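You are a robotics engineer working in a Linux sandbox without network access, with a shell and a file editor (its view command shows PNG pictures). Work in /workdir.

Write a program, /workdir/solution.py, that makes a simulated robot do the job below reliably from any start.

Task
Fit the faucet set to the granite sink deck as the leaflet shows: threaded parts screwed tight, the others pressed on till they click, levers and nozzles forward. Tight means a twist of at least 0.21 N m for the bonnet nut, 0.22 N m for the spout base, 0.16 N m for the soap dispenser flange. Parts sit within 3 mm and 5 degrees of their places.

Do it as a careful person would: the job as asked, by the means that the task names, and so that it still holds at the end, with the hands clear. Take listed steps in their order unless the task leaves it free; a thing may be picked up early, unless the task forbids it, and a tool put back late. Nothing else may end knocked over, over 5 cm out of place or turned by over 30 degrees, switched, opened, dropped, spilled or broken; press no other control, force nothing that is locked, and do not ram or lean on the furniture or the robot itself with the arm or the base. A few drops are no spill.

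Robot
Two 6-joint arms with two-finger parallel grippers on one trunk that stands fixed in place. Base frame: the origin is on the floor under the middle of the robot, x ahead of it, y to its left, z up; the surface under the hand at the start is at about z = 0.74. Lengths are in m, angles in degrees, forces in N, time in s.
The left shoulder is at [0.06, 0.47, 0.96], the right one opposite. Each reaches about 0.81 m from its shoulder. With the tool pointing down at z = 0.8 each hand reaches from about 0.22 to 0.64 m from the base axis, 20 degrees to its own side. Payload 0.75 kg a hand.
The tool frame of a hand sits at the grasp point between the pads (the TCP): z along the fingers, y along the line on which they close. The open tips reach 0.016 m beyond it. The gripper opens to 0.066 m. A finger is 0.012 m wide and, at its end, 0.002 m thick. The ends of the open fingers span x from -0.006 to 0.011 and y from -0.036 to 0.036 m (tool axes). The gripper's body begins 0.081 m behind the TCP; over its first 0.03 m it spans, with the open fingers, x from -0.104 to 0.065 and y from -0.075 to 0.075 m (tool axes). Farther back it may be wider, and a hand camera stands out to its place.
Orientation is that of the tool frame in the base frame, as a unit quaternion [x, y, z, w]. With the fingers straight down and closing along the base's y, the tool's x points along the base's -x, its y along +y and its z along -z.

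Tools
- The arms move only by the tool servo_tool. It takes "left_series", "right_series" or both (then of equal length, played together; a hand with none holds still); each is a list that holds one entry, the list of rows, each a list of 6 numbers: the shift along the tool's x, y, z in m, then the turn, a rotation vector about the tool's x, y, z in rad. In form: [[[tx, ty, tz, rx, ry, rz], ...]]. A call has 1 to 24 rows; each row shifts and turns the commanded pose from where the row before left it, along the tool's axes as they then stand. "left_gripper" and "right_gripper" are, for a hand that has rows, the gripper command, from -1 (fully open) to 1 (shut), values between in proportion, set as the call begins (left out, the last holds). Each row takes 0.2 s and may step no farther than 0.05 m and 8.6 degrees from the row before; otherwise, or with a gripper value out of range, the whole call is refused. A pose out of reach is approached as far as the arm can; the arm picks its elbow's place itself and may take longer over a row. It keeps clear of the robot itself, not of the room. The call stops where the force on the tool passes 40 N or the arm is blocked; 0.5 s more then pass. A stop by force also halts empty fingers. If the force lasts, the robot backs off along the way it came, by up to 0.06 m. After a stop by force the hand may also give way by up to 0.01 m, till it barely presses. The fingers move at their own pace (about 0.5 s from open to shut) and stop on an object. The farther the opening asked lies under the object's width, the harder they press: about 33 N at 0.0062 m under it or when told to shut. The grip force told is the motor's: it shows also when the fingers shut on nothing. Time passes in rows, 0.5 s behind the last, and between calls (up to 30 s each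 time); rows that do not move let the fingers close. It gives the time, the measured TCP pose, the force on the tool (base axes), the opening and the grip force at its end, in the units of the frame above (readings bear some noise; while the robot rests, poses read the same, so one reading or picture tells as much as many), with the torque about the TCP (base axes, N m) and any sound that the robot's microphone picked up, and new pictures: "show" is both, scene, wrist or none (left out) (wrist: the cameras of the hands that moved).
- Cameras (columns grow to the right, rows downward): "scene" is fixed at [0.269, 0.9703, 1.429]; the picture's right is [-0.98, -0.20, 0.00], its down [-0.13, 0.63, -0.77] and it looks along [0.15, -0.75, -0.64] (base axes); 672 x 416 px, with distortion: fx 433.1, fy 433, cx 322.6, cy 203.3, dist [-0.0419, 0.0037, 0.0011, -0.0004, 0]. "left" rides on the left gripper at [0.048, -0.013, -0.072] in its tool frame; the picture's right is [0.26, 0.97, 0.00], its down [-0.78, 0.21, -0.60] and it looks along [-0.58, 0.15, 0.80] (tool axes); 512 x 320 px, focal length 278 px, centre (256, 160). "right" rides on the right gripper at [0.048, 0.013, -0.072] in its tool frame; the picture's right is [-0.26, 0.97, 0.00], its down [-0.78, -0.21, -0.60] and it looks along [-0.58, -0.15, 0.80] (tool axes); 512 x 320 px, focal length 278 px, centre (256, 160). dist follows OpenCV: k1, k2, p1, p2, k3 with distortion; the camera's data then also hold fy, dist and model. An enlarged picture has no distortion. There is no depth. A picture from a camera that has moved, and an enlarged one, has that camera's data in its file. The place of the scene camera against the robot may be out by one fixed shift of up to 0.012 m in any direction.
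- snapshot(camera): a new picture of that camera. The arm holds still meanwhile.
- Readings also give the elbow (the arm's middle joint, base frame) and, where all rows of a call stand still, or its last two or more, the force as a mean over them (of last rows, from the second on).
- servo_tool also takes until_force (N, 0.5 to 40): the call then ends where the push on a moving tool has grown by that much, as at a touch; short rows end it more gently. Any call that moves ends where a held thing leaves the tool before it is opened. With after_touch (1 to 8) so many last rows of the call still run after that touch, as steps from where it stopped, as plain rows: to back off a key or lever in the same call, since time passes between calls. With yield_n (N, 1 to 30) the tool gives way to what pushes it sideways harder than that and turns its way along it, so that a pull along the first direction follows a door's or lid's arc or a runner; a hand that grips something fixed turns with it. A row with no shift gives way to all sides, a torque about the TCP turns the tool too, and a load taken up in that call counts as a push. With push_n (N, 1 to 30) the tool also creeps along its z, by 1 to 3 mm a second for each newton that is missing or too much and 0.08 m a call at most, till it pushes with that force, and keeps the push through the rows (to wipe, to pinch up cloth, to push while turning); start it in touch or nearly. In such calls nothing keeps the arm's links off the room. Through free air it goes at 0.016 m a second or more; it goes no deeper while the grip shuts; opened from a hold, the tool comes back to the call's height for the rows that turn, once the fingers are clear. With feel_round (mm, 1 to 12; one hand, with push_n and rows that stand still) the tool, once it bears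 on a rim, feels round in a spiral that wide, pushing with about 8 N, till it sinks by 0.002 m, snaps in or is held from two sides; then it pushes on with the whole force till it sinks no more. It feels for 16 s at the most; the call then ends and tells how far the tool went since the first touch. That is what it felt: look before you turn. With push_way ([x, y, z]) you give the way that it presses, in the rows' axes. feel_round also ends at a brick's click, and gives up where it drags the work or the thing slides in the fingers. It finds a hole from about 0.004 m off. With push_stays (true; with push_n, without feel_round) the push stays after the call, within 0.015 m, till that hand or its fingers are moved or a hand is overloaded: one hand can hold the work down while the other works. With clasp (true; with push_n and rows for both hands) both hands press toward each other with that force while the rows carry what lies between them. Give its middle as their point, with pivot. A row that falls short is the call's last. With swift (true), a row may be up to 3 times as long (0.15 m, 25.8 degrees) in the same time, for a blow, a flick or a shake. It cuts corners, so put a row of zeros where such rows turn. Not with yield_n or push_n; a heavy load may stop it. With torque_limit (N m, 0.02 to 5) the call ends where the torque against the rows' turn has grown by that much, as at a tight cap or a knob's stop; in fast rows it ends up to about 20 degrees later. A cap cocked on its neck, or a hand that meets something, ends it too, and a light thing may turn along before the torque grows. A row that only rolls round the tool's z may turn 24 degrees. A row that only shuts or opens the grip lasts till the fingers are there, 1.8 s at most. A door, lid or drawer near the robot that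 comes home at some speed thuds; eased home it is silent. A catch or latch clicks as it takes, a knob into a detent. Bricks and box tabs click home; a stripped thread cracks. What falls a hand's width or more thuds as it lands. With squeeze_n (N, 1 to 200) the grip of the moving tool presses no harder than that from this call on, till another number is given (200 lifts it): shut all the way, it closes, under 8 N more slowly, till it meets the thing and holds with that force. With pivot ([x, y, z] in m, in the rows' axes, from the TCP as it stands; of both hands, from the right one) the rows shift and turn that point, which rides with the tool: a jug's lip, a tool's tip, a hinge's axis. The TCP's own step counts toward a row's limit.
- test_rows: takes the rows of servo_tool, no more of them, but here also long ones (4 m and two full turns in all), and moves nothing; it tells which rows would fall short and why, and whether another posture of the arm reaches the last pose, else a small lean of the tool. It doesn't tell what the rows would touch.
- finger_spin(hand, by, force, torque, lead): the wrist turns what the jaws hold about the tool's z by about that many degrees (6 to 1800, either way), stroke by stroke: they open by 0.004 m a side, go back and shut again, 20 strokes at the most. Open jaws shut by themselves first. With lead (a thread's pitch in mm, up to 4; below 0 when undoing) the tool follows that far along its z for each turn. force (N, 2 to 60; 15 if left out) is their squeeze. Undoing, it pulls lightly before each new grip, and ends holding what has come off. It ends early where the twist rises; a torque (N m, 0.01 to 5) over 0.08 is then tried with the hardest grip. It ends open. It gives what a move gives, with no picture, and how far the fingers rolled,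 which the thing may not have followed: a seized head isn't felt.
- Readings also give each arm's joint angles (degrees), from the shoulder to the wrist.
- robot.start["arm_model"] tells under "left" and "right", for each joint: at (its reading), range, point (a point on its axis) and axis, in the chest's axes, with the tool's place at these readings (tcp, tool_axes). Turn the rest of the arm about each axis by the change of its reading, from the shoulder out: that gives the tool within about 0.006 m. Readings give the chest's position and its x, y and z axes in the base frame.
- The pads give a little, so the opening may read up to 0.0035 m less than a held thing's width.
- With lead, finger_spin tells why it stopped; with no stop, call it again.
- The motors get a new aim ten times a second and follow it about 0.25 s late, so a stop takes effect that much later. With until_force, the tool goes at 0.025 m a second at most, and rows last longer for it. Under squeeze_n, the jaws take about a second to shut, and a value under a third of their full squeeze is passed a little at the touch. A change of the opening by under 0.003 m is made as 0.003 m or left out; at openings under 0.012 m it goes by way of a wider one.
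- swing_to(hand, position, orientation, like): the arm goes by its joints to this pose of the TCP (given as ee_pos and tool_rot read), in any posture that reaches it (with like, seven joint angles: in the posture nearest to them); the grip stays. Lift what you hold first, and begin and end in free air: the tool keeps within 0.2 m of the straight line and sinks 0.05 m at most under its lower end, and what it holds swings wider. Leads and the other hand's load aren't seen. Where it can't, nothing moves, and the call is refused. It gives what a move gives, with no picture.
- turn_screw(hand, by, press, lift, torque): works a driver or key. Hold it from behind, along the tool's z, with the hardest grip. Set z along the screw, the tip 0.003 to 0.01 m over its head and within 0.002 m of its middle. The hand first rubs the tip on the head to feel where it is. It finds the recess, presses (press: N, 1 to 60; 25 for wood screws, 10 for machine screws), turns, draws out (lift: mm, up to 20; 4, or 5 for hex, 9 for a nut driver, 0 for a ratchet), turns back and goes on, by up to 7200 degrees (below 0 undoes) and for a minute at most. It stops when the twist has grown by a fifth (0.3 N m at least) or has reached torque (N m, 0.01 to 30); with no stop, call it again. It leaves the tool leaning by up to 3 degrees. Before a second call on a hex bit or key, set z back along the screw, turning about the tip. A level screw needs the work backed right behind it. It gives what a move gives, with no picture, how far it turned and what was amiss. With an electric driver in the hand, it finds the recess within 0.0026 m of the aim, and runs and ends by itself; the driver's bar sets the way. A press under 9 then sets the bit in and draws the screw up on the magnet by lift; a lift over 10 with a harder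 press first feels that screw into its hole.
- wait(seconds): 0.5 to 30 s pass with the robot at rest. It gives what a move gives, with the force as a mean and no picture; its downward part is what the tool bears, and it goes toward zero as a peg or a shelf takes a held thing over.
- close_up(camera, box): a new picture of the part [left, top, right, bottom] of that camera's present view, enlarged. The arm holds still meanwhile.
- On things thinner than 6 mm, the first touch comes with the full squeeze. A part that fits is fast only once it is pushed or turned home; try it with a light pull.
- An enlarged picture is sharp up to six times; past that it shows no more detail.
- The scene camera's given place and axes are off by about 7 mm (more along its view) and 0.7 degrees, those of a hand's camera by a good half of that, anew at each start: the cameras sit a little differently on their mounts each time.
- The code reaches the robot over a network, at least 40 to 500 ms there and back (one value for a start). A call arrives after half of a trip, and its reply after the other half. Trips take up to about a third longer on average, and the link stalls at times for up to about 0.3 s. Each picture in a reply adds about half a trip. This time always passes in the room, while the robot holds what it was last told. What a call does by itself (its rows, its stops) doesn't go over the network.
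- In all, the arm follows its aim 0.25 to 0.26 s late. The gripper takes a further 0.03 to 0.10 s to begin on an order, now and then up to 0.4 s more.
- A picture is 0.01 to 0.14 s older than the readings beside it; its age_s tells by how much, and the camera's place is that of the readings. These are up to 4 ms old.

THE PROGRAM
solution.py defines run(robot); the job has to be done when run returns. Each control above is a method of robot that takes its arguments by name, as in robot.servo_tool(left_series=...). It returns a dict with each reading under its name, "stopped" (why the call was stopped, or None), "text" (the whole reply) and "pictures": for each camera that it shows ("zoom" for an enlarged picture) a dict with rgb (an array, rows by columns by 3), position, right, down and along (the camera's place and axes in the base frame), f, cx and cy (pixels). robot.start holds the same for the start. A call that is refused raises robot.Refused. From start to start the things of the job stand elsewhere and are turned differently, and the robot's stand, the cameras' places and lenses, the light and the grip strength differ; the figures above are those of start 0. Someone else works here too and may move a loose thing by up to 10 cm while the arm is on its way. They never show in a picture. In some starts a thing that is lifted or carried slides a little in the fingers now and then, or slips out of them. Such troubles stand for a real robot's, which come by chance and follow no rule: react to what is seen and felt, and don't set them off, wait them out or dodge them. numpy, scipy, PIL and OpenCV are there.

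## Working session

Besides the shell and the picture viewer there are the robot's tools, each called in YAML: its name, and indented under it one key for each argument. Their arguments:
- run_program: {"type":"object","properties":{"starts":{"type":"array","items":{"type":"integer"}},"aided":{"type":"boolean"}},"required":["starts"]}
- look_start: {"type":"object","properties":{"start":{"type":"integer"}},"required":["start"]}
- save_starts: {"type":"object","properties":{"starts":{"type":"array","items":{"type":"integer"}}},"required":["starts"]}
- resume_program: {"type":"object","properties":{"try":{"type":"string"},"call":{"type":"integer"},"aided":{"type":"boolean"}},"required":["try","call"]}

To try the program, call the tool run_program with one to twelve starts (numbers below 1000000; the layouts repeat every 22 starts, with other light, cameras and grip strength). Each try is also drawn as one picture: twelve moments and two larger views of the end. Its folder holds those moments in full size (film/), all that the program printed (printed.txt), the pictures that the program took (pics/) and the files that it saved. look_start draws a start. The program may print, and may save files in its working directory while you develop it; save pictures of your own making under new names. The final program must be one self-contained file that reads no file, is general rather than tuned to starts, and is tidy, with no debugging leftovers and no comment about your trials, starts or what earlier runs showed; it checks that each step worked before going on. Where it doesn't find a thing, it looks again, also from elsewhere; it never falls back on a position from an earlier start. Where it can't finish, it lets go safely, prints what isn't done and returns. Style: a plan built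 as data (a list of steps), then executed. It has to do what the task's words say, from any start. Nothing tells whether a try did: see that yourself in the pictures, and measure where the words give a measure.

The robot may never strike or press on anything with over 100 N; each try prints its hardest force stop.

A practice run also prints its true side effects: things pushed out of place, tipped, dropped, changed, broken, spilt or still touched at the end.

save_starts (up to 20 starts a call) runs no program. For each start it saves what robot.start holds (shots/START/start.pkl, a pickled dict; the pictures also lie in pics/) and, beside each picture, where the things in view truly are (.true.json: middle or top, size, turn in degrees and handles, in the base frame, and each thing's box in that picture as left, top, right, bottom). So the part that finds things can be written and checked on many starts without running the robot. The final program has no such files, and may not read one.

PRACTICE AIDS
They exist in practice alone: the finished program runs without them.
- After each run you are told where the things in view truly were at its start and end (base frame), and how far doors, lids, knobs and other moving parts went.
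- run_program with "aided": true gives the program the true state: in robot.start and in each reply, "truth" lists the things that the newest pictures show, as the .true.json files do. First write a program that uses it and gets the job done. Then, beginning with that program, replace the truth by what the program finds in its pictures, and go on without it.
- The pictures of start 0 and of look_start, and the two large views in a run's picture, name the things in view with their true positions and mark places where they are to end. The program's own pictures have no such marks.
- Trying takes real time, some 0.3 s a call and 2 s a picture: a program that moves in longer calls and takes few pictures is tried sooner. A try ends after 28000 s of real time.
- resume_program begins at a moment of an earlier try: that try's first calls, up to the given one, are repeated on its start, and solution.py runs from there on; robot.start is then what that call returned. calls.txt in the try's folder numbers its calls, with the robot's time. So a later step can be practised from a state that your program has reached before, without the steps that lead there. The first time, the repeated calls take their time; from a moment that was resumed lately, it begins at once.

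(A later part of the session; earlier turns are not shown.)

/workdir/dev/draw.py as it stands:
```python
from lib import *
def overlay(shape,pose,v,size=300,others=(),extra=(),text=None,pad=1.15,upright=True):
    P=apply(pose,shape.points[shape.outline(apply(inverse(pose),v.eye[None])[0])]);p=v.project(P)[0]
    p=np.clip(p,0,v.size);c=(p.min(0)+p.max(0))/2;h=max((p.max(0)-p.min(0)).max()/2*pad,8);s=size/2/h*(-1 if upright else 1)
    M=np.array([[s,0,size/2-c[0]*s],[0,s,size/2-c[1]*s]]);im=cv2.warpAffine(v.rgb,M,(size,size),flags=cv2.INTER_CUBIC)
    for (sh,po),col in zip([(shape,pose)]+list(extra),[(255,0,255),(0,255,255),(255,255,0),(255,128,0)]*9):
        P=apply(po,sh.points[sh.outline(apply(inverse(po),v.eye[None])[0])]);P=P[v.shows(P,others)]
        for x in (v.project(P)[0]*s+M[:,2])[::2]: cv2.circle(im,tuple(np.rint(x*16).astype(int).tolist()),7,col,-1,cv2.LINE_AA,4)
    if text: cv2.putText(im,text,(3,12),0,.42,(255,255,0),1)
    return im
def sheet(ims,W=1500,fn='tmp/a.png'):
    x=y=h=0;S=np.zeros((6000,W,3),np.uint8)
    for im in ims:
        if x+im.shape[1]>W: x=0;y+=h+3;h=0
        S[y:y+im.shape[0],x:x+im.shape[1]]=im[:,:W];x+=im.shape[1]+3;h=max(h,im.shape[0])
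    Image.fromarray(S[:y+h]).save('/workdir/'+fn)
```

```bash
cd /workdir; cat src/30_fit.py src/72_survey.py
```

```text
# ---------------------------------------------------------------- fitting shapes to pictures

PRIOR = 0.004


def gradients(rgb):
    """Colour gradients along the columns and rows, and the strength at which an edge stands out of the grain."""
    smooth = np.sqrt(cv2.GaussianBlur(rgb.astype(np.float32), (0, 0), 0.7) + 6)
    along_x, along_y = cv2.Sobel(smooth, cv2.CV_32F, 1, 0, scale=1 / 8), cv2.Sobel(smooth, cv2.CV_32F, 0, 1, scale=1 / 8)
    return along_x, along_y, 0.08 + 2 * float(np.percentile(np.sqrt((along_x ** 2 + along_y ** 2).sum(2)), 25))


def edge_field(along_x, along_y, floor):
    """Edge strength from 0 to 1 as complex numbers that point at twice the angle of the edge's normal."""
    xx, yy, xy = (along_x ** 2).sum(2), (along_y ** 2).sum(2), (along_x * along_y).sum(2)
    return np.dstack([xx - yy, 2 * xy]) / (xx + yy + floor ** 2)[..., None]


def look_up(image, pixels):
    """Interpolates an image at an array of pixels (rows x columns x 2)."""
    return cv2.remap(image, pixels.astype(np.float32), None, cv2.INTER_LINEAR)


class Sighting:
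    """The edges of a shape that a view shows, and the picture around them at about grain metres a pixel."""

    def __init__(self, shape, pose, view, grain, others, margin, most):
        self.view = view
        index = shape.outline(apply(inverse(pose), view.eye[None])[0])
        seen = index[view.shows(apply(pose, shape.points[index]), others)]
        self.share = len(seen) / len(index) if len(seen) >= 12 else 0
        if not self.share:
            return
        seen = seen[::len(seen) // most + 1]
        self.local, self.tangents = shape.points[seen], shape.tangents[seen]
        pixels, depth = view.project(apply(pose, self.local))
        self.scale = min(1, np.median(depth) / view.focal / grain)
        self.grain = np.median(depth) / view.focal / self.scale
        self.corner = np.maximum(pixels.min(0) - margin / self.scale, 0).astype(int)
        right, bottom = (pixels.max(0) + margin / self.scale).astype(int)
        crop = view.rgb[self.corner[1]:bottom, self.corner[0]:right]
        self.gradients = gradients(cv2.resize(crop, None, fx=self.scale, fy=self.scale, interpolation=cv2.INTER_AREA))

    def pixels(self, points):
        return (self.view.project(points)[0] - self.corner + 0.5) * self.scale - 0.5

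    def place(self, poses):
        """Points, pixels and image normals of the edges."""
        points = apply(poses, self.local)
        pixels = self.pixels(points)
        along = unit(self.pixels(apply(poses, self.local + 0.1 * MM * self.tangents)) - pixels)
        return points, pixels, along[..., ::-1] * [1, -1]

    def rate(self, poses):
        """How well the edges match at each of many poses."""
        _, pixels, normals = self.place(poses)
        found = look_up(cv2.GaussianBlur(edge_field(*self.gradients), (0, 0), 0.7), pixels)
        return (found[..., 0] * (normals[..., 0] ** 2 - normals[..., 1] ** 2) + found[..., 1] * 2 * normals.prod(-1)).mean(-1)

    def search(self, pose, frame):
        """Edges of the picture within 5 pixels across each edge point (offsets and strengths), and how a
        step of the pose in the frame moves the points that way."""
        points, pixels, normals = self.place(pose)
        offsets = np.arange(-5, 5.1, 0.5)
        spots = pixels[:, None] + offsets[:, None] * normals[:, None]
        along_x, along_y = (look_up(image, spots) for image in self.gradients[:2])
        nx, ny = normals.T[..., None, None]
        across = np.linalg.norm(along_x * nx + along_y * ny, axis=2)
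        before, here, after = across[:, :-2], across[:, 1:-1], across[:, 2:]
        peak = (here > before) & (here >= after)
        offsets = offsets[1:-1] + peak * 0.25 * (before - after) / np.minimum(before - 2 * here + after, -1e-9)
        strength = peak * np.maximum(here - 2 * np.linalg.norm(along_y * nx - along_x * ny, axis=2)[:, 1:-1], 0) ** 2
        moves = np.concatenate([np.broadcast_to(frame[:3, None, :3].transpose(2, 1, 0), (3,) + points.shape),
                                np.cross(frame[:3, :3].T[:, None], points - frame[:3, 3])])
        effect = ((self.pixels(points + 1e-5 * moves) - pixels) * normals).sum(-1).T / 1e-5
        return offsets, strength / (strength + self.gradients[2] ** 2), effect


def sightings(shape, pose, views, grain, others=(), margin=8, most=500):
    found = [Sighting(shape, pose, view, grain, others, margin, most) for view in views]
    return [sighting for sighting in found if sighting.share]


def refine(shape, pose, views, spread, frame=None, others=(), grains=(0.7, 0.35), expected=None):
    """Fits a pose to the views and returns it with the share of its edges that were found.

    The spread gives the likely shift (mm) and turn (degrees) from the expected pose, along the frame's axes.
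    """
    frame = shift(*apply(pose, shape.middle[None])[0]) if frame is None else frame
    stiffness = (np.array(spread) * np.repeat([MM, DEG], 3)) ** -2.0
    start = inverse(frame) @ (pose if expected is None else expected)
    step, score = to_step(inverse(frame) @ pose @ inverse(start)), 0.0
    for grain in grains:
        seen = sightings(shape, pose, views, grain * MM, others)
        if not seen:
            return pose, 0.0
        trust = np.concatenate([np.full(len(s.local), 25 * math.sqrt(s.share) / len(s.local) / (0.25 + (0.15 * MM / s.grain) ** 2))
                                for s in seen])
        for widths in ((1.8, 1.3, 1.0), (1.0, 0.8, 0.7)):
            offsets, strength, effect = map(np.concatenate, zip(*[sighting.search(pose, frame) for sighting in seen]))
            change = np.zeros(6)
            for width in widths:
                match = strength * np.exp(-0.5 * ((offsets - (effect @ change)[:, None]) / width) ** 2)
                weights = match * (trust / (match.sum(1) + 0.15))[:, None]
                change = np.linalg.solve(effect.T * weights.sum(1) @ effect + np.diag(stiffness),
                                         effect.T @ (weights * offsets).sum(1) - stiffness * step)
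            step += change
            pose = frame @ from_step(step) @ start
        score = score or np.average(match.max(1), weights=trust)
    return pose, score


def locate(shape, pose, views, spread, frame=None, others=(), tries=3, grain=0.9):
    """Like refine, but first searches all the poses within three times the spread."""
    frame = shift(*apply(pose, shape.middle[None])[0]) if frame is None else frame
    sizes = np.array(spread) * np.repeat([MM, DEG], 3)
    seen = sightings(shape, pose, views, grain * MM, others, 8 + 4 * max(spread[:3]) / grain, 160)
    if not seen:
        return pose, 0.0
    points = apply(inverse(frame) @ pose, seen[0].local)
    moves = sizes * np.r_[1, 1, 1, [np.sqrt((np.cross(axis, points) ** 2).sum(1).mean()) for axis in np.eye(3)]]
    pitch = seen[0].grain * 1.3
    while np.prod(2 * np.floor(3 * moves / pitch) + 1) > 9000:
        pitch *= 1.1
    grid = np.stack(np.meshgrid(*[np.arange(-(3 * move // pitch), 3 * move // pitch + 1) * pitch / max(move, 1e-9)
                                  for move in moves]), -1).reshape(-1, 6)
    grid = grid[(grid ** 2).sum(1) < 11]
    poses = frame @ from_step(grid * sizes) @ inverse(frame) @ pose
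    merit = np.average([s.rate(poses) for s in seen], 0, [s.share for s in seen]) - PRIOR * (grid ** 2).sum(1)
    fits = []
    for _ in range(tries):
        best = merit.argmax()
        fits.append(refine(shape, poses[best], views, spread, frame, others, expected=pose))
        merit[np.linalg.norm((grid - grid[best]) * moves, axis=1) < 2.5 * pitch] = -1
    return max(fits, key=lambda fit: fit[1] - PRIOR * ((to_step(inverse(frame) @ fit[0] @ inverse(pose) @ frame) / sizes) ** 2).sum())
# ---------------------------------------------------------------- surveying the table

HEADROOM = 0.215
RECOGNISED = 0.27


class Surveyor(Handler):
    """Looks over the whole table, and finds the deck and the parts."""

    def home(self, step):
        return self.scene.deck.pose @ shift(0, STATIONS[step.station] * MM, step.seat * MM)

    def outlooks(self, arm, targets, tilts, sweep):
        """Tool poses high over the table from which the camera looks at the targets, as far as the arm can take them."""
        count = len(targets)
        tools, eyes, sights = self.cameras(arm, self.random.uniform(-sweep, sweep, count), self.random.uniform(*tilts, count))
        body = apply(tools, self.scene.hand.points(GRIP_OPEN))
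        distance = (HEADROOM + 0.025 + eyes[:, 2] - body[..., 2].min(1)) / np.maximum(-sights[:, 2], 0.1)
        places = targets - distance[:, None] * sights - eyes
        tools = shift(*places.T) @ tools
        q, ahead = arm.solve(tools), body[..., 0] + places[:, :1]
        farthest = np.where(np.abs(places[:, 1] + 0.38) < 0.1, 0.78, 0.68)
        return tools[arm.comfortable(q) & (np.abs(q[:, 0]) < 100 * DEG) & (q[:, 2] < 145 * DEG) & (places[:, 1] * arm.side > -0.12)
                     & (distance < 0.62) & (ahead.max(1) < farthest) & (ahead.min(1) > 0.08)]

    def viewpoints(self, arm, varied):
        """Tool poses that look steeply down on all of an arm's side; if varied, also slanting ones for the calibration."""
        grid = np.array(list(itertools.product(np.arange(0.24, 0.77, 0.04), np.arange(-0.08, 0.7, 0.04) * arm.side, [TABLE])))
        grid = grid[grid[:, 1] > -0.56]
        chosen = []
        for x, y, tilt in itertools.product((0.38, 0.58), (-0.03, 0.15, 0.33), (-25, 5, 30)) if varied else ():
            chosen += list(self.outlooks(arm, np.tile([x, y * arm.side, TABLE], (150, 1)), (tilt - 14, tilt + 14), 120)[:1])
        offered = np.concatenate([self.outlooks(arm, grid, (-60, 0), 180) for _ in range(6)])
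        worth = np.array([arm.sample.within(arm.sample.tool @ inverse(tool)).shows(grid) * unit(tool[:3, 3] + 0.07 * UP - grid)[:, 2] ** 8
                          for tool in [*chosen, *offered]])
        seen, worth = 0.05 + worth[:len(chosen)].sum(0), worth[len(chosen):]
        for _ in range(9 if varied else 13):
            best = np.log(seen + worth).sum(1).argmax()
            chosen.append(offered[best])
            seen, worth[best] = seen + worth[best], 0
        return chosen

    def tour(self, varied=False):
        """Views of the whole table from both hands."""
        views = []
        for arm in sorted(self.arms, key=lambda arm: arm is not self.arm):
            self.use(arm)
            arm.set_gap(GRIP_OPEN)
            relief = self.scene.relief()
            tools = [tool for tool in self.viewpoints(arm, varied) if self.clear(arm.solve(tool)[None], relief)]
            while tools:
                nearest = np.abs(arm.solve(np.array(tools)) - arm.goal).max(1).argmin()
                self.travel(tools.pop(nearest), show="wrist", rest=3)
                views.append(arm.view())
        return views

    def calibrate(self):
        """Finds the errors of the arms and the height of the table; returns the views taken and the points seen in them."""
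        calibration, self.scene.table = Calibration(self.arms), TABLE + HEADROOM - 0.02
        for self.arm in self.arms:
            self.park()
        for _ in range(3):
            for view in self.tour(varied=True):
                calibration.add(view)
            if calibration.adjust():
                heights = calibration.points[:, 2] - DECK_HEIGHT
                self.scene.table = np.median(heights[np.abs(heights - TABLE) < 0.014])
                return calibration.views, calibration.points
        raise Failed("the cameras can't be calibrated")

    def find_deck(self, overview, views):
        scene, deck = self.scene, self.scene.shapes["deck"]
        if not scene.things:
            scene.add("deck", np.eye(4))
            for kind, y in STATIONS.items():
                scene.add(kind, shift(y=y * MM))
        rough = [confirm(deck, pose, views, (3, 3, 1, 0.1, 0.1, 1))
                 for pose in overview.search(deck, turned(deck, shift(z=DECK_HEIGHT), math.pi), 3)]
        moved = max(rough, key=MERIT)[1] @ turn(2, [0, math.pi]) @ inverse(scene.deck.pose)
        merit, moved = max((confirm(scene.assembly(), pose, views, (2, 2, 1, 0.01, 0.01, 0.5), count=10) for pose in moved), key=MERIT)
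        if merit < RECOGNISED:
            raise Lost("the deck can't be found")
        scene.move_deck(moved)
        scene.table = scene.deck.pose[2, 3] - DECK_HEIGHT

    def find_leaflet(self, points):
        """Puts a board through the feature points that rise behind the deck."""
        offsets = points - self.scene.deck.middle
        points = near = points[(np.abs(offsets - [0.25, 0, 0.13]) < [0.19, 0.4, 0.15]).all(1)]
        for limit in (0.05, 0.02, 0.008, 0.004):
            if len(near) < 20:
                return
            middle = near.mean(0)
            normal = np.linalg.svd(near - middle, full_matrices=False)[2][2]
            near = points[np.abs((points - middle) @ normal) < limit]
        normal *= np.sign(normal[2])
        pose = shift(*middle) @ turn(2, math.atan2(-normal[1], -normal[0])) @ turn(1, -math.acos(normal[2]))
        across = np.percentile(apply(inverse(pose), near)[:, 1], [3, 97]).mean()
        self.scene.add("leaflet", pose @ shift((self.scene.table - middle[2]) / pose[2, 0], across), loose=True)

    def candidates(self, kind, overview, oddness):
        """Poses at which a kind of thing may be, each with how unusual it is."""
        shape, found = self.scene.shapes[kind], []
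        if kind in ("tray", "stand"):
            return [(pose, 0) for pose in overview.search(shape, turned(shape, np.eye(4), math.pi), 3)]
        if family(kind) in SLOTS:
            holder, x, y, z = SLOTS[family(kind)]
            slots = [thing.pose @ turn(2, end) @ shift(-x * MM, side * MM, z * MM) for thing in self.scene.of_kind(holder)
                     for end in (0, math.pi) for side in {y, -y}]
            found = [(slot @ turn(2, yaw * DEG), 0) for slot in slots for yaw in (range(-48, 49, 6) if kind == "spout" else [0])]
        for poses, odd in self.lying(kind) if oddness or not found else ():
            found += [(pose, odd) for pose in overview.search(shape, poses, 5)] if odd <= oddness else []
        return found

    def lying(self, kind):
        """For each way that a part can rest: its poses at all headings, and how unusual it is."""
        shape = self.scene.shapes[kind]
        for rest, oddness in rest_poses(kind, shape):
            period = 2 * math.pi if family(kind) in KEYED or abs(rest[2, 2]) < 0.99 else math.pi / 3 if kind == "nut" else 0
            yield turned(shape, rest, period), oddness

    def on_top(self, kind, overview):
        """Offers of the poses in which a part may have fallen on the deck, the tray or the stand."""
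        scene, shape, offers = self.scene, self.scene.shapes[kind], []
        for top, (poses, _) in itertools.product(scene.of_kind("deck", "tray", "stand"), self.lying(kind)):
            height = top.pose[2, 3] + top.shape.high[2] - scene.table
            found = [Thing(kind, shape, pose) for pose in overview.search(shape, shift(z=height) @ poses, 60)]
            found = [thing for thing in found if (np.abs(apply(inverse(top.pose), thing.middle[None])[0, :2]) < top.shape.high[:2]).all()]
            offers += [(kind, thing.pose, 2) for thing in found
                       if not any(thing.overlaps(other) for other in scene.on_deck() if other is not top)][:3]
        return offers

    def recognise(self, wanted, views, offers):
        """Adds the wanted kinds to the scene at the offered (kind, pose, oddness) that match best; returns those still wanted."""
        scene, rated = self.scene, []
        for kind, pose, oddness in offers:
            shape = scene.shapes[kind]
            others = scene.around(apply(pose, shape.middle[None])[0])
            lean = 0.05 if pose[2, 2] > 0.999 and kind != "spout" else 1.5
            fits = [confirm(shape, pose, views, (2.5, 2.5, 1, lean, lean, 4), others)]
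            if kind == "sprayer" and fits[0][0] > 0.17:
                fits += [confirm(shape, rolled, views, (3, 3, 1, 6, 6, 4), others) for rolled in fits[0][1] @ turn(2, SPINS[::6])]
            merit, pose = max(fits, key=MERIT)
            thing, holders = Thing(kind, shape, pose, True), ["tray", "stand"] if oddness > 1 else SLOTS.get(family(kind), [])[:1]
            gain = merit - 0.03 * oddness - RECOGNISED
            if gain > 0:
                rivals = [other for other in scene.things if other.kind not in holders and (other.loose or oddness < 2)]
                rated.append((gain - sum(0.2 if other.kind == "leaflet" else 1 for other in rivals if thing.overlaps(other)), thing))
        places = []
        for gain, thing in sorted(rated, key=MERIT, reverse=True):
            place = next((place for place in places if thing.overlaps(next(iter(place.values()))[1])), None)
            if place is not None:
                place.setdefault(thing.kind, (gain, thing))
            elif gain > 0:
                places.append({thing.kind: (gain, thing)})
        gains = np.reshape([max(place.get(kind, [0])[0], 0) for kind in wanted for place in places], (len(wanted), len(places)))
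        chosen = {row: places[column][wanted[row]][1] for row, column in zip(*linear_sum_assignment(gains, maximize=True)) if gains[row, column]}
        scene.things += chosen.values()
        return [kind for row, kind in enumerate(wanted) if row not in chosen]

    def on_station(self, step):
        """Offers of the poses in which a part may have been left on its station."""
        yaws = SPINS[::3] if family(step.part) in KEYED else SPINS[:12:3] if step.part == "nut" else [0]
        poses = [shift(z=rise * MM) @ turn(2, yaw) for rise in np.arange(0, step.entry - step.seat + 4, 4) for yaw in yaws]
        if step.ring:
            poses += [shift(z=(step.entry + 1) * MM) @ turn(2, yaw) @ shift(-12 * MM) @ turn(1, tilt * DEG) @ shift(14 * MM)
                      for yaw in SPINS[::6] for tilt in (15, 22, 29, 36, 44)]
        return [(step.part, self.home(step) @ pose, 2) for pose in poses]

    def find_all(self, views, steps, points=None):
        """Finds the deck, the tray, the stand and the parts for the steps anew; returns the kinds that it could not find."""
        scene, overview, parts = self.scene, Overview(views, self.scene.table), [step.part for step in steps]
        known = [thing for thing in scene.things + scene.unseen if thing.is_part]
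        earlier = [(thing.kind, thing.pose, 0) for thing in known]
        scene.things = [thing for thing in scene.things if not thing.loose or thing.kind == "leaflet"]
        scene.unseen = known
        self.find_deck(overview, views)
        if points is not None:
            self.find_leaflet(points)
        self.recognise(["tray", "stand"], views, [(kind, *offer) for kind in ("tray", "stand") for offer in self.candidates(kind, overview, 0)])
        overview.blot_out([thing for thing in scene.things if thing.shape.radius > 0.1])
        parts = self.recognise(parts, views, [offer for offer in earlier if offer[0] != steps[0].part])
        for oddness in (1,) if earlier else (0, 1):
            offers = [(kind, *offer) for kind in sorted(set(parts)) for offer in self.candidates(kind, overview, oddness)]
            offers += [offer for offer in earlier + self.on_station(steps[0]) if offer[0] in parts] if earlier else []
            parts = self.recognise(parts, views, offers)
        if earlier and steps[0].part in parts:
            parts = self.recognise(parts, views, self.on_top(steps[0].part, Overview(views, scene.table)))
        scene.things += [Thing("rails", scene.shapes["rails"], thing.pose, True) for thing in scene.of_kind("tray")]
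        scene.unseen = [thing for thing in known if thing.kind in parts and not any(map(thing.overlaps, scene.of_kind(thing.kind)))]
        return parts

    def survey(self, steps):
        """Looks over the table, and again from other places while a part for the steps is missing."""
        scene = self.scene
        views, points = (self.tour(), None) if scene.things else self.calibrate()
        for _ in range(2):
            if not self.find_all(views, steps, points):
                break
            views, points = views + self.tour(), None
        else:
            self.find_all(views, steps)
        if scene.area is None:
            scene.area = np.vstack([apply(thing.pose, thing.shape.sparse)[:, :2] for thing in scene.things if thing.kind != "sprayer"])
```

```bash
cd /workdir; cat dev/harness.py | cut -c1-260; cat dev/lib.py | cut -c1-220; cat tmp/h1.py | cut -c1-220
```

```text
"""dev wrappers: log of calls, overlays of fits, state snapshots"""
import lib
from lib import *
from draw import overlay,sheet
import os
class H:
    out=None;tiles=[];robot=None;t0=time.time();nsheet=0
def say(*a):
    print(*a,file=H.out,flush=True)
def fmt(x,k=1000,n=1): return '['+' '.join(f'{v*k:.{n}f}' for v in np.ravel(x))+']'
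def start(robot):
    H.out=open('out.txt','w');H.robot=Log(robot);H.tiles=[];H.nsheet=0;return H.robot
def flush():
    if H.tiles:
        x=y=h=0;W=1500;S=np.zeros((4000,W,3),np.uint8)
        for im in H.tiles:
            if x+im.shape[1]>W: x=0;y+=h+3;h=0
            S[y:y+im.shape[0],x:x+im.shape[1]]=im[:,:W];x+=im.shape[1]+3;h=max(h,im.shape[0])
        Image.fromarray(S[:y+h]).save(f'sheet{H.nsheet:02d}.jpg',quality=88);H.nsheet+=1;H.tiles=[]
def tile(im,text=None):
    im=np.ascontiguousarray(im).copy()
    if text: cv2.putText(im,text,(3,12),0,.42,(255,255,0),1)
    H.tiles.append(im)
    if sum(t.shape[0]*t.shape[1] for t in H.tiles)>1500*900: flush()
NAMES={}
_locate=lib.locate
def locate_(shape,pose,views,spread,frame=None,others=(),**k):
    p,s=_locate(shape,pose,views,spread,frame,others,**k)
    if H.out and not getattr(H,'quiet',False):
        n=NAMES.get(id(shape),'deck+');c=shape.middle if frame is None or n!='deck+' else frame[:3,3];m=apply(p,c[None])[0]-apply(pose,c[None])[0]
        say(f'   fit {n} {spread[0]} score {s:.2f} moved {fmt(m)} turned {fmt(Rotation.from_matrix((p@inverse(pose))[:3,:3]).as_rotvec(),1/DEG)} -> {fmt(p[:3,3])}')
        if (spread[0]==3.5 and spread[1]<1 or spread[0]==1) and s<getattr(H,'last',0)+.06: return p,s
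        H.last=s
        try: tile(overlay(shape,p,views[-1],size=240,others=others,text=f'{H.base+H.robot.n} {n} {s:.2f}'))
        except Exception as e: say('overlay',e)
    return p,s
lib.locate=locate_;locate=locate_
_call=Arm.call
def call_(self,rows,**o):
    if H.robot.n>3200 or self.reply['time_s']>getattr(H,'cap',1e9)+500: raise TimeoutError
    goal=self.target;r=_call(self,rows,**o);e=to_step(inverse(goal)@self.pose)
    extra=[l for l in r['text'].split('\n') if not l.startswith(('left_','right_','time_s','chest','left joints allow','right joints allow','stops so far'))]
    say(f'{H.base+H.robot.n} t{r["time_s"]:.0f} {self.name[0]} n{len(rows)} {({k:(np.round(v,2).tolist() if k in("push_way","pivot") else v) for k,v in o.items() if k!="show"} or "")} at {fmt(self.pose[:3,3])} err {fmt(self.pose[:3,3]-goal[:3,3])} {fmt(goal[:3
    return r
Arm.call=call_
def names(w):
    for k,s in w.scene.shapes.items(): NAMES[id(s)]=k
def scene_zoom(P,size=.08,text=''):
    c=H.robot.start['pictures']['scene'];d=np.array(P)-c['position'];z=d@c['along'];u=c['cx']+c['f']*(d@c['right'])/z;v=c['cy']+c['f']*(d@c['down'])/z;h=max(size*c['f']/z/2,30)
    r=H.robot.close_up(camera='scene',box=[int(u-1.6*h),int(v-h),int(u+1.6*h),int(v+h)]);im=r['pictures']['zoom']['rgb']
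    tile(cv2.resize(im,None,fx=240/im.shape[0],fy=240/im.shape[0],interpolation=cv2.INTER_AREA),f'{H.robot.n} {text}')
def wide(v,text=''):
    tile(cv2.resize(v.rgb[::-1,::-1],(384,240),interpolation=cv2.INTER_AREA),f'{H.robot.n} {text}')
def resumed(robot,number):
    """fills in what robot.start lacks after a resume"""
    first=pickle.load(open(f'/workdir/shots/{number}/start.pkl','rb'))
    H.first=first;robot.start={**first,**robot.start,'pictures':first['pictures']}
def snap(w,tag):
    th=w.scene.things
    S=dict(call=H.base+H.robot.n,things=[(t.kind,t.pose,t.loose) for t in th],arm=w.arm and w.arm.name,load=w.load and th.index(w.load),hold=w.hold,grip=w.grip and w.grip.__dict__,
           scene={k:v for k,v in w.scene.__dict__.items() if k not in('shapes','hand','things','unseen')},deck=(getattr(w,'deck_place',None),getattr(w,'returns_left',6)),arms=[{k:getattr(a,k) for k in('errors','goal','way','trim','push','aim','aim_known','grip
    pickle.dump(S,open(f'snap_{tag}.pkl','wb'));say('SNAP',tag,S['call'])
H.base=0
def restore(robot,cls,fn,plan=PLAN):
    S=pickle.load(open('/workdir/runs/'+fn,'rb'));w=cls(robot,plan);names(w);w.scene.__dict__.update(S['scene']);H.base=S['call']
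    for k,p,l in S['things']: w.scene.add(k,p,l)
    if not w.scene.of_kind('rails'): w.scene.add('rails',w.scene.of_kind('tray')[0].pose,True)
    w.deck_place,w.returns_left=S.get('deck',(None,6))
    for a,d in zip(w.arms,S['arms']):
        a.__dict__.update(d);a.sample=Arm(Fake(H.first),a.name).sample;a.sample.arm=a
        if a.name==S['arm']: w.arm=a
    if S['load'] is not None: w.load=w.scene.things[S['load']];w.hold=S['hold'];w.grip=Grip(**{k:v for k,v in S['grip'].items() if k!='place'})
    return w
def side_look(w,P,size=.04,dist=.16,tilts=(62,55,48),text='',yaws=(0,-15,15,-30,30,-45,45,-60,60),px=400):
    a=w.arm;P=np.array(P);rel=w.scene.relief(w.load)
    for tilt in tilts:
      for yaw in yaws:
        for dd in(dist,dist*1.3,dist*1.7):
          R=hand_down(yaw*DEG,tilt*DEG);d=R[:3,:3]@unit(np.array([-.25,.1*a.side,.95]))
          T=shift(*(P-d*dd-R[:3,:3]@[.048,-.013*a.side,-.072]))@R;q=a.solve(T)
          if a.comfortable(q) and w.clear(q[None],rel):
            try: w.travel(T,show='wrist')
            except Failed: continue
            v=a.view().enlarged(P+size/2*np.vstack([np.eye(3),-np.eye(3)]));H.robot.note('tag',('side',text,P))
            tile(cv2.resize(v.rgb[::-1,::-1],None,fx=px/v.rgb.shape[0],fy=px/v.rgb.shape[0]),f'{H.robot.n} {text}');return v
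    say('no side look',text)

def truth(w,name):
    return [(t['centre'],t['foot_top_z'],t['yaw'],t['tilt']) for t in w.arm.reply.get('truth',[]) if name in t['name']]
def save_scene(w,V=None):
    pickle.dump((w.scene.table,[(t.kind,t.pose,t.loose) for t in w.scene.things]),open('things.pkl','wb'))
    pickle.dump([a.errors for a in w.arms],open('errors.pkl','wb'))
"""loads src/*.py into one namespace, plus dev helpers"""
import glob,pickle,sys,time,json
for _f in sorted(glob.glob('/workdir/src/*.py')): exec(compile(open(_f).read(),_f,'exec'))
np.set_printoptions(suppress=True, precision=4, linewidth=200)
from PIL import Image
sys.path.insert(0,'/workdir/dev')
from base import Log,load
class Fake:
    def __init__(s,start): s.start=start
def replay(d):
    """arms and views of a logged run"""
    L=load(d);first=L[0][2]
    if 'arm_model' not in first or 'left' not in first['pictures']:
        f=pickle.load(open('/workdir/shots/%s/start.pkl'%d.rstrip('/').split('start')[-1],'rb'));first={**f,**first,'pictures':f['pictures']}
    rb=Fake(first);arms=[Arm(rb,'left'),Arm(rb,'right')];A={a.name:a for a in arms};V=[];tag=None;cam=None
    for i,(n,k,r) in enumerate(L):
        if n=='note':
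            if k=='tag': tag=r
            continue
        if 'left_ee_pos' in r:
            for a in arms: a.note(r)
        for c,p in r['pictures'].items():
            h=k.get('camera') if c=='zoom' else c
            if h in A:
                v=View(A[h],p);v.zoom=c=='zoom';v.tag=tag;v.truth=r.get('truth');v.i=i;V.append(v)
    return arms,V,L
import re,glob,numpy as np
for d in sorted(glob.glob('runs/042_start*')+glob.glob('runs/041_start2[269]')+glob.glob('runs/041_start34')+glob.glob('runs/041_start41')):
    out=[];L=open(d+'/out.txt').read().split('\n');i=0;n='';cur=[]
    while i<len(L):
        l=L[i];m=re.match(r'(\d+) t',l)
        if m:n=m[1]
        m=re.match(r'   fit (.*) 1\.2 score',l)
        if m and 'gasket' not in l:
            F=[]
            while re.match(r'   fit .* (1\.2|3\.5|1) score',L[i]):
                q=re.match(r'   fit (.*) (\S+) score (\S+) moved \[(.*?)\] turned \[(.*?)\]',L[i]);F.append((float(q[3])+(.06 if not F else 0),np.array(q[4].split(),float),np.array(q[5].split(),float)));i+=1
            k=int(np.argmax([f[0] for f in F]))
            if k==1 and (np.linalg.norm(F[1][1])>3 or np.linalg.norm(F[1][2])>4.5): out.append(f"#{n} {m[1]} {F[0][0]-.06:.2f}>{F[1][0]:.2f} {np.linalg.norm(F[1][1]):.0f}mm {np.linalg.norm(F[1][2]):.0f}d");cur=1
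            continue
        if l.startswith('  enter') and (cur or int(l.split()[3])>14): out.append(('' if cur else '['+part+']')+'e'+l.split()[3]+('MISS' if 'MISS' in l else ''));cur=0
        if l.startswith('STEP'): part=' '.join(l.split()[2:-2]);cur=0
        if 'NOT FAST' in l: out.append('NF:'+part)
        if l.startswith('  again'): out.append('ag:'+part+l.split()[-1])
        i+=1
    print(d[5:],'; '.join(out))
```

```bash
cd /workdir; for r in 32 33; do echo == $r; sed -n '/STEP 17/,/STEP 18/p' runs/042_start$r/steps.txt | cut -c1-150 | head -30; done; ls runs/042_start32 | head -30; grep -c . runs/042_start32/out.txt
```

```text
== 32
STEP 17 pump head #950 t2027
  grab #953 l cost 4 grip pump head 3/9.0 tilt 15 at [451 74 751] > [403 -13]
  grab #969 r cost 1 grip pump head 3/9.0 tilt 25 at [383 -1 751]
  enter #984 calls 5 [-1.4 -0.8]
  check #993 h -0.4 turn 3.7 lean 1
  grab #994 r cost 0 grip pump head 3/9.0 tilt 26 at [566 -105 857]
  face #1003 -2.4
  check #1007 h -0.1 turn 3.2 lean 1
  grab #1008 r cost 0 grip pump head 3/9.0 tilt 31 at [565 -105 857]
  face #1020 -6.6
  check #1024 h -0.2 turn 3.2 lean 1
STEP 18 sprayer #1024 t2155
== 33
STEP 17 pump head #1017 t2501
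  grab #1020 l cost 5 grip pump head 3/9.0 tilt 0 at [318 367 751] > [367 51]
  grab #1034 l cost 1 grip pump head 3/9.0 tilt 25 at [347 40 752]
  enter #1049 calls 5 [-0.7 1.8]
  face #1053 -4.0
  check #1062 h -0.2 turn -3.9 lean 1
  grab #1063 l cost 0 grip pump head 3/9.0 tilt 26 at [464 14 859]
  face #1074 3.0
  check #1078 h -0.2 turn -3.6 lean 1
  grab #1079 l cost 0 grip pump head 3/9.0 tilt 26 at [464 14 859]
  face #1091 12.6
  check #1095 h -0.3 turn -3.2 lean 1
STEP 18 sprayer #1095 t2658
cal.pkl
calls.txt
errors.pkl
film
film.png
log.pkl
out.txt
pics
printed.txt
sheet00.jpg
sheet01.jpg
sheet02.jpg
sheet03.jpg
sheet04.jpg
sheet05.jpg
sheet06.jpg
sheet07.jpg
sheet08.jpg
snap_0_156.pkl
snap_0_61.pkl
snap_10_666.pkl
snap_11_694.pkl
snap_12_735.pkl
snap_13_759.pkl
snap_14_789.pkl
snap_15_871.pkl
snap_16_905.pkl
snap_17_950.pkl
snap_18_1024.pkl
snap_19_1110.pkl
1486
```

```bash
cd /workdir; cat > tmp/seg.py <<'E'
import sys,re
d,a,b=sys.argv[1],int(sys.argv[2]),int(sys.argv[3]);w=int(sys.argv[4]) if len(sys.argv)>4 else 170
n=0
for l in open(f'/workdir/runs/{d}/out.txt'):
    m=re.match(r'(\d+) t',l)
    if m:n=int(m[1])
    if a<=n<=b: print(l.rstrip()[:w])
E
python3 tmp/seg.py 042_start32 968 993 190; echo; python3 tmp/seg.py 042_start33 1033 1062 190
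```

```text
968 t2076 r n5  at [320.6 -530.9 1102.5] err [-41.8 -545.5 312.3] [-0.3 26.0 8.5] F[-4 1 -3] T[0.08 0.17 0.02] gap 66.0
969 t2081 r n24  at [361.6 15.0 787.5] err [-0.8 0.3 -2.7] [-0.3 0.1 0.2] F[-5 -11 2] T[-0.17 0.12 -0.08] gap 66.0
   fit pump head 3.5 score 0.50 moved [-0.4 0.2 1.0] turned [-0.0 -0.0 0.7] -> [402.4 -11.3 739.8]
  grab #969 r cost 1 grip pump head 3/9.0 tilt 25 at [383 -1 751]
970 t2083 r n3  at [387.9 -6.3 793.4] err [0.5 1.1 0.5] [0.2 -0.0 -0.0] F[6 12 -3] T[-0.12 0.10 -0.15] gap 38.9
971 t2084 r n5  at [395.5 -10.5 775.1] err [0.3 -1.1 -0.5] [-0.2 0.2 0.1] F[-5 -9 3] T[-0.12 0.07 -0.13] gap 38.9
972 t2086 r n4  at [398.5 -11.1 766.8] err [-0.7 -0.7 0.2] [-0.4 0.3 -0.0] F[-6 -10 3] T[-0.13 0.13 -0.16] gap 38.9
973 t2087 r n4  at [401.8 -11.2 760.5] err [0.1 -0.1 -0.6] [-0.4 0.3 -0.1] F[-6 -10 3] T[-0.13 0.08 -0.11] gap 38.9
974 t2088 r n2  at [403.5 -9.0 760.8] err [1.8 2.1 -0.4] [0.2 -0.1 0.3] F[-3 -6 2] T[0.11 -0.07 0.08] gap 22.4
975 t2091 r n8  at [403.3 -10.9 810.1] err [1.6 0.2 1.0] [-0.0 -0.0 -0.1] F[1 1 -5] T[0.15 -0.17 0.10] gap 22.4
   fit pump head 1.2 score 0.53 moved [-0.3 -0.4 0.2] turned [0.0 -1.0 -1.2] -> [8.6 -0.1 18.6]
   fit pump head 3.5 score 0.55 moved [-1.0 1.7 -0.1] turned [3.1 0.8 2.4] -> [8.9 0.1 18.4]
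   fit pump head 1 score 0.59 moved [-0.9 1.9 0.1] turned [2.6 -0.1 3.7] -> [8.8 0.1 18.5]
977 t2093 r n8  at [581.4 -72.0 894.5] err [-0.2 1.9 -2.9] [-0.1 0.3 0.1] F[-13 -12 -2] T[0.06 -0.20 0.01] gap 22.4
   fit pump head 1.2 score 0.29 moved [-0.2 0.4 0.3] turned [0.2 -0.1 0.6] -> [8.4 0.1 18.9]
   fit pump head 3.5 score 0.35 moved [-0.8 1.9 -0.4] turned [2.7 2.1 3.3] -> [8.9 0.1 18.4]
   fit pump head 1 score 0.33 moved [0.2 -1.2 -0.2] turned [-1.7 0.0 -3.0] -> [8.6 0.0 18.6]
   fit deck+ 2 score 0.49 moved [-0.1 -0.4 -0.2] turned [0.1 0.1 0.2] -> [-1.2 -0.9 0.5]
980 t2098 r n8  at [588.5 -103.0 894.3] err [-0.2 1.0 -0.8] [0.0 0.3 -0.1] F[13 11 -1] T[-0.17 0.10 -0.02] gap 22.4
981 t2099 r n4  at [588.0 -103.9 885.8] err [-0.7 0.1 -1.3] [-0.1 -0.0 0.2] F[3 3 3] T[-0.07 0.20 -0.06] gap 22.4
982 t2100 r n4  at [589.0 -103.6 882.3] err [0.3 0.4 1.1] [-0.0 -0.1 0.2] F[3 2 3] T[-0.11 0.19 -0.03] gap 22.4
983 t2102 r n3  at [588.0 -104.7 876.8] err [-0.7 -0.7 -2.5] [-0.0 -0.0 0.2] F[3 3 2] T[-0.08 0.18 -0.02] gap 22.4 push 1
984 t2103 r n4  at [587.3 -104.8 869.0] err [-1.4 -0.8 -4.8] [-0.2 0.5 -0.0] F[-1 0 2] T[-0.09 0.15 -0.06] gap 22.4 push 1
  enter #984 calls 5 [-1.4 -0.8]
985 t2104 r n1  at [587.4 -104.8 868.8] err [-1.3 -0.8 -5.0] [-0.2 0.5 0.0] F[-2 -0 2] T[-0.11 0.16 -0.02] gap 22.4 push 1
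   fit pump head 1.2 score 0.38 moved [-0.0 -0.2 0.4] turned [0.0 -0.5 0.2] -> [8.7 -0.1 18.7]
   fit pump head 3.5 score 0.32 moved [-0.1 -0.1 0.7] turned [0.2 -0.8 0.4] -> [8.6 -0.2 18.9]
   fit pump head 1 score 0.32 moved [0.4 -2.1 0.4] turned [-2.3 -0.8 -3.7] -> [8.6 -0.3 18.9]
987 t2106 r n5  at [588.7 -103.9 867.4] err [1.3 0.9 1.6] [0.2 0.1 0.1] F[2 3 11] T[-0.22 0.24 -0.01] gap 22.4 push 2
988 t2107 r n3  at [587.7 -104.5 866.2] err [0.3 0.3 1.8] [0.1 0.1 0.1] F[3 4 14] T[-0.20 0.23 0.02] gap 22.4 push 5 heard: snap
989 t2108 r n3  at [587.4 -104.6 866.4] err [0.1 0.2 1.2] [0.2 -0.1 0.2] F[2 3 4] T[-0.02 -0.19 0.04] gap 22.4
990 t2109 r n2  at [587.4 -105.0 866.0] err [0.0 -0.2 0.8] [0.2 0.0 -0.1] F[4 4 1] T[0.02 0.00 0.00] gap 39.4
991 t2111 r n7  at [574.4 -111.5 898.7] err [1.3 -0.7 2.1] [0.4 -0.1 -0.2] F[11 8 -1] T[0.15 -0.12 0.07] gap 39.4
992 t2113 r n4  at [530.7 -125.4 926.4] err [0.4 -0.6 -0.1] [0.1 -0.2 0.2] F[10 7 -0] T[-0.06 0.20 -0.04] gap 66.0
   fit deck+ 2 score 0.50 moved [-0.0 0.0 0.3] turned [0.0 0.0 0.0] -> [-0.5 0.3 0.7]
   fit pump head 0.4 score 0.37 moved [-0.4 -1.5 -0.7] turned [0.1 -0.8 3.8] -> [588.3 -103.2 845.6]
  check #993 h -0.4 turn 3.7 lean 1

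1033 t2551 l n7  at [370.6 52.2 788.9] err [-0.0 0.8 -2.7] [0.1 0.4 -0.0] F[1 -2 -4] T[0.02 0.01 0.03] gap 38.6
1034 t2554 l n8  at [343.5 13.5 809.3] err [-0.5 -1.0 -2.1] [-0.1 0.2 -0.0] F[1 -1 3] T[-0.07 0.06 0.00] gap 65.7
   fit pump head 3.5 score 0.46 moved [0.3 -0.1 0.4] turned [0.0 -0.0 -1.4] -> [366.4 50.8 740.5]
  grab #1034 l cost 1 grip pump head 3/9.0 tilt 25 at [347 40 752]
1035 t2556 l n3  at [351.3 47.4 790.7] err [0.0 0.3 -2.9] [0.2 0.1 -0.1] F[5 -10 -4] T[0.19 0.09 0.10] gap 38.6
1036 t2558 l n5  at [357.8 50.3 775.1] err [-1.3 1.2 -1.3] [0.3 0.3 0.1] F[-5 8 3] T[0.20 0.12 0.17] gap 38.6
1037 t2560 l n4  at [365.0 49.0 768.9] err [1.8 -1.0 1.6] [-0.0 -0.1 0.1] F[-4 7 3] T[0.21 0.05 0.12] gap 38.6
1038 t2561 l n4  at [367.0 48.9 763.3] err [1.2 -1.8 1.5] [-0.3 -0.1 0.0] F[-2 3 3] T[0.19 0.06 0.09] gap 38.6
1039 t2563 l n2  at [367.0 48.9 763.2] err [1.3 -1.8 1.4] [-0.3 -0.1 0.0] F[-2 4 3] T[0.17 0.05 0.03] gap 22.4
1040 t2565 l n9  at [366.7 50.7 807.2] err [1.0 0.1 -2.6] [0.1 -0.1 0.2] F[1 -2 -6] T[-0.21 -0.07 -0.08] gap 22.4
   fit pump head 1.2 score 0.57 moved [0.3 0.4 -0.0] turned [0.1 -1.3 1.6] -> [9.5 -0.0 20.1]
   fit pump head 3.5 score 0.56 moved [0.5 0.4 -0.1] turned [-0.3 -1.6 2.0] -> [9.5 0.0 19.9]
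   fit pump head 1 score 0.54 moved [0.4 0.4 -0.3] turned [-0.0 -0.8 2.0] -> [9.7 -0.1 19.9]
1042 t2569 l n10  at [481.9 -21.5 904.8] err [1.6 -1.3 4.2] [-0.3 -0.2 0.1] F[10 -13 1] T[0.13 0.20 0.01] gap 22.4
   fit pump head 1.2 score 0.40 moved [0.4 -0.2 -0.5] turned [0.6 0.5 -0.4] -> [10.1 -0.3 19.9]
   fit pump head 3.5 score 0.40 moved [0.4 -0.2 -0.7] turned [1.0 0.6 -0.8] -> [10.2 -0.3 19.7]
   fit pump head 1 score 0.38 moved [0.4 -0.2 -0.4] turned [0.6 0.4 -0.4] -> [10.0 -0.3 19.9]
   fit deck+ 2 score 0.51 moved [0.3 2.2 -0.3] turned [-0.1 0.1 -0.0] -> [-0.7 1.5 0.3]
1045 t2575 l n8  at [489.0 10.4 895.6] err [-0.1 -0.3 -2.7] [-0.0 -0.1 0.0] F[12 -14 -0] T[0.11 0.18 0.07] gap 22.4
1046 t2577 l n4  at [489.5 10.5 890.1] err [0.4 -0.2 -0.2] [-0.1 -0.0 -0.1] F[-2 1 1] T[-0.09 -0.14 -0.04] gap 22.4
1047 t2578 l n4  at [489.2 10.8 885.7] err [0.2 0.1 1.4] [-0.0 0.1 -0.2] F[2 -3 3] T[0.17 0.15 0.03] gap 22.4
1048 t2580 l n3  at [488.2 11.6 879.3] err [-0.9 0.9 -3.5] [0.0 0.2 -0.4] F[2 -3 3] T[0.16 0.17 0.01] gap 22.4 push 1
1049 t2582 l n5  at [488.4 12.5 871.2] err [-0.7 1.8 -5.1] [0.4 0.5 0.1] F[-7 7 1] T[0.12 0.23 0.05] gap 22.4 push 1
  enter #1049 calls 5 [-0.7 1.8]
1050 t2583 l n1  at [488.5 12.4 871.2] err [-0.6 1.7 -5.1] [0.5 0.4 0.0] F[-6 7 1] T[0.11 0.18 0.04] gap 22.4 push 1
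   fit pump head 1.2 score 0.32 moved [-0.0 0.1 -0.2] turned [-0.3 0.7 0.3] -> [10.3 -0.1 19.8]
   fit pump head 3.5 score 0.37 moved [-0.8 -1.4 0.0] turned [-3.0 2.3 -2.0] -> [10.2 -0.2 20.1]
   fit pump head 1 score 0.38 moved [-0.5 -1.6 0.2] turned [-2.3 0.6 -3.4] -> [10.1 -0.3 20.0]
1052 t2586 l n6  at [489.7 9.7 870.8] err [0.8 -0.9 -5.5] [0.5 0.1 -0.4] F[6 -9 9] T[0.22 0.11 0.03] gap 22.4 push 1
   fit pump head 1.2 score 0.41 moved [0.0 0.1 -0.2] turned [-0.2 0.6 0.8] -> [10.3 -0.3 19.8]
   fit pump head 3.5 score 0.38 moved [-0.1 0.2 -0.3] turned [-1.0 1.4 1.6] -> [10.3 -0.1 19.9]
   fit pump head 1 score 0.40 moved [0.2 -0.0 -0.5] turned [0.2 0.6 1.4] -> [10.4 -0.7 19.7]
  face #1053 -4.0
1054 t2589 l n5  at [489.7 9.6 870.7] err [1.3 -2.8 2.9] [-0.3 -0.4 -0.3] F[7 -9 13] T[0.19 0.21 0.01] gap 22.4 push 2
1055 t2590 l n3  at [488.1 10.3 870.6] err [-0.3 -2.1 2.9] [-0.7 -0.5 -0.2] F[8 -11 14] T[0.13 0.08 0.01] gap 22.4 push 6
1056 t2592 l n3  at [487.6 11.1 870.2] err [-0.8 -1.3 2.6] [-0.8 -0.5 -0.3] F[8 -12 18] T[-0.14 -0.23 -0.02] gap 22.4 push 12
1057 t2593 l n3  at [487.6 10.8 869.4] err [-0.8 -1.6 2.1] [-0.9 -0.5 -0.6] F[11 -14 21] T[0.30 0.02 0.00] gap 22.4 push 18 heard: snap
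1058 t2595 l n4  at [487.1 10.5 869.6] err [-1.3 -1.9 1.2] [-0.5 -0.2 -0.5] F[-7 8 -6] T[-0.45 -0.26 -0.21] gap 22.4
1059 t2597 l n2  at [487.1 10.6 869.7] err [-1.2 -1.8 1.3] [-0.5 -0.2 -0.5] F[-3 5 -2] T[-0.23 -0.07 -0.02] gap 39.4
1060 t2600 l n7  at [475.9 16.8 898.7] err [1.0 -0.7 -1.5] [-0.3 -0.0 0.1] F[10 -11 -1] T[-0.21 -0.10 -0.07] gap 39.4
1061 t2601 l n4  at [442.8 12.9 927.6] err [1.2 -1.0 -2.7] [-0.3 -0.0 0.1] F[9 -11 -1] T[-0.21 -0.10 -0.06] gap 66.0
   fit deck+ 2 score 0.47 moved [-0.2 -0.3 0.5] turned [0.0 0.0 0.2] -> [-0.6 -1.6 0.8]
   fit pump head 0.4 score 0.39 moved [-0.5 1.2 -0.5] turned [-0.6 -0.7 -2.6] -> [487.4 10.6 847.4]
  check #1062 h -0.2 turn -3.9 lean 1
```

```bash
cd /workdir; for d in runs/042_start*; do echo "$d: $(sed -n '/STEP 17/,/STEP 18/p' $d/steps.txt | grep -E 'face|check|grab' | sed -E 's/#[0-9]+ //; s/grip pump head//; s/ at .*//; s/cost [0-9]+//; s/lean [0-9]+//' | tr -s ' ' | tr '\n' ';' | cut -c1-260)"; done; sed -n '/def pump_head\|"pump head"/,+4p' src/15_shapes.py | head -20
```

```text
runs/042_start20:  grab r 3/9.0 tilt 15; TROUBLE Lost('the pump head is not on its station') < fit finish check check inspect; grab r 3/9.0 tilt 12; grab r 3/9.0 tilt 16; grab r 3/9.0 tilt 16; grab r 3/9.0 tilt 16; grab r 3/9.0 tilt 16; grab r 3/9.0 tilt 16; grab r 3/9.0 tilt 1
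runs/042_start21:  grab r 3/9.0 tilt 20; check h 0.1 turn -0.4 ;
runs/042_start25:  grab l 3/9.0 tilt 15; grab r 3/9.0 tilt 35; check h -0.7 turn 0.5 ;
runs/042_start30:  grab l 18/9.0 tilt 36; grab r 3/9.0 tilt 20; check h -0.2 turn -0.4 ;
runs/042_start32:  grab l 3/9.0 tilt 15; grab r 3/9.0 tilt 25; check h -0.4 turn 3.7 ; grab r 3/9.0 tilt 26; face -2.4; check h -0.1 turn 3.2 ; grab r 3/9.0 tilt 31; face -6.6; check h -0.2 turn 3.2 ;
runs/042_start33:  grab l 3/9.0 tilt 0; grab l 3/9.0 tilt 25; face -4.0; check h -0.2 turn -3.9 ; grab l 3/9.0 tilt 26; face 3.0; check h -0.2 turn -3.6 ; grab l 3/9.0 tilt 26; face 12.6; check h -0.3 turn -3.2 ;
runs/042_start37:  grab l 3/9.0 tilt 20; grab r 3/9.0 tilt 25; check h 0.1 turn 0.7 ;
runs/042_start39: 
runs/042_start40:  grab r 3/9.0 tilt 15; check h 1.1 turn -0.2 ;
runs/042_start53:  grab r 3/9.0 tilt 20; check h -0.6 turn 1.4 ;
runs/042_start56:  grab l 3/9.0 tilt 15; grab r 3/9.0 tilt 15; check h 0.1 turn -1.7 ;
runs/042_start63:  grab r 3/9.0 tilt 20; check h 0.0 turn 0.7 ;
        "pump head": Shape(lathe("chrome", (0, 12), (4, 12), (4, 0), (11.5, 0), (11.5, 20), (9.8, 21.7), (0, 22.5)),
                           tube("chrome", 3.4, [(9, 17), (40, 18.6), (43.5, 18.8), (46, 17.8), (53.5, 13.5)])),
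        "sprayer": Shape(lathe("black", (0, 0), (8, 0), (10, 3), (10, 30), "chrome", (13, 30), (12.2, 50), (13.3, 76), (13.4, 109),
                               (11, 110), (0, 111)),
                         lathe("chrome", (0, 0), (9, 0), (15.1, 29.5), (13.2, 29.5), "black", (13.2, 30.5), (0, 30.5),
```

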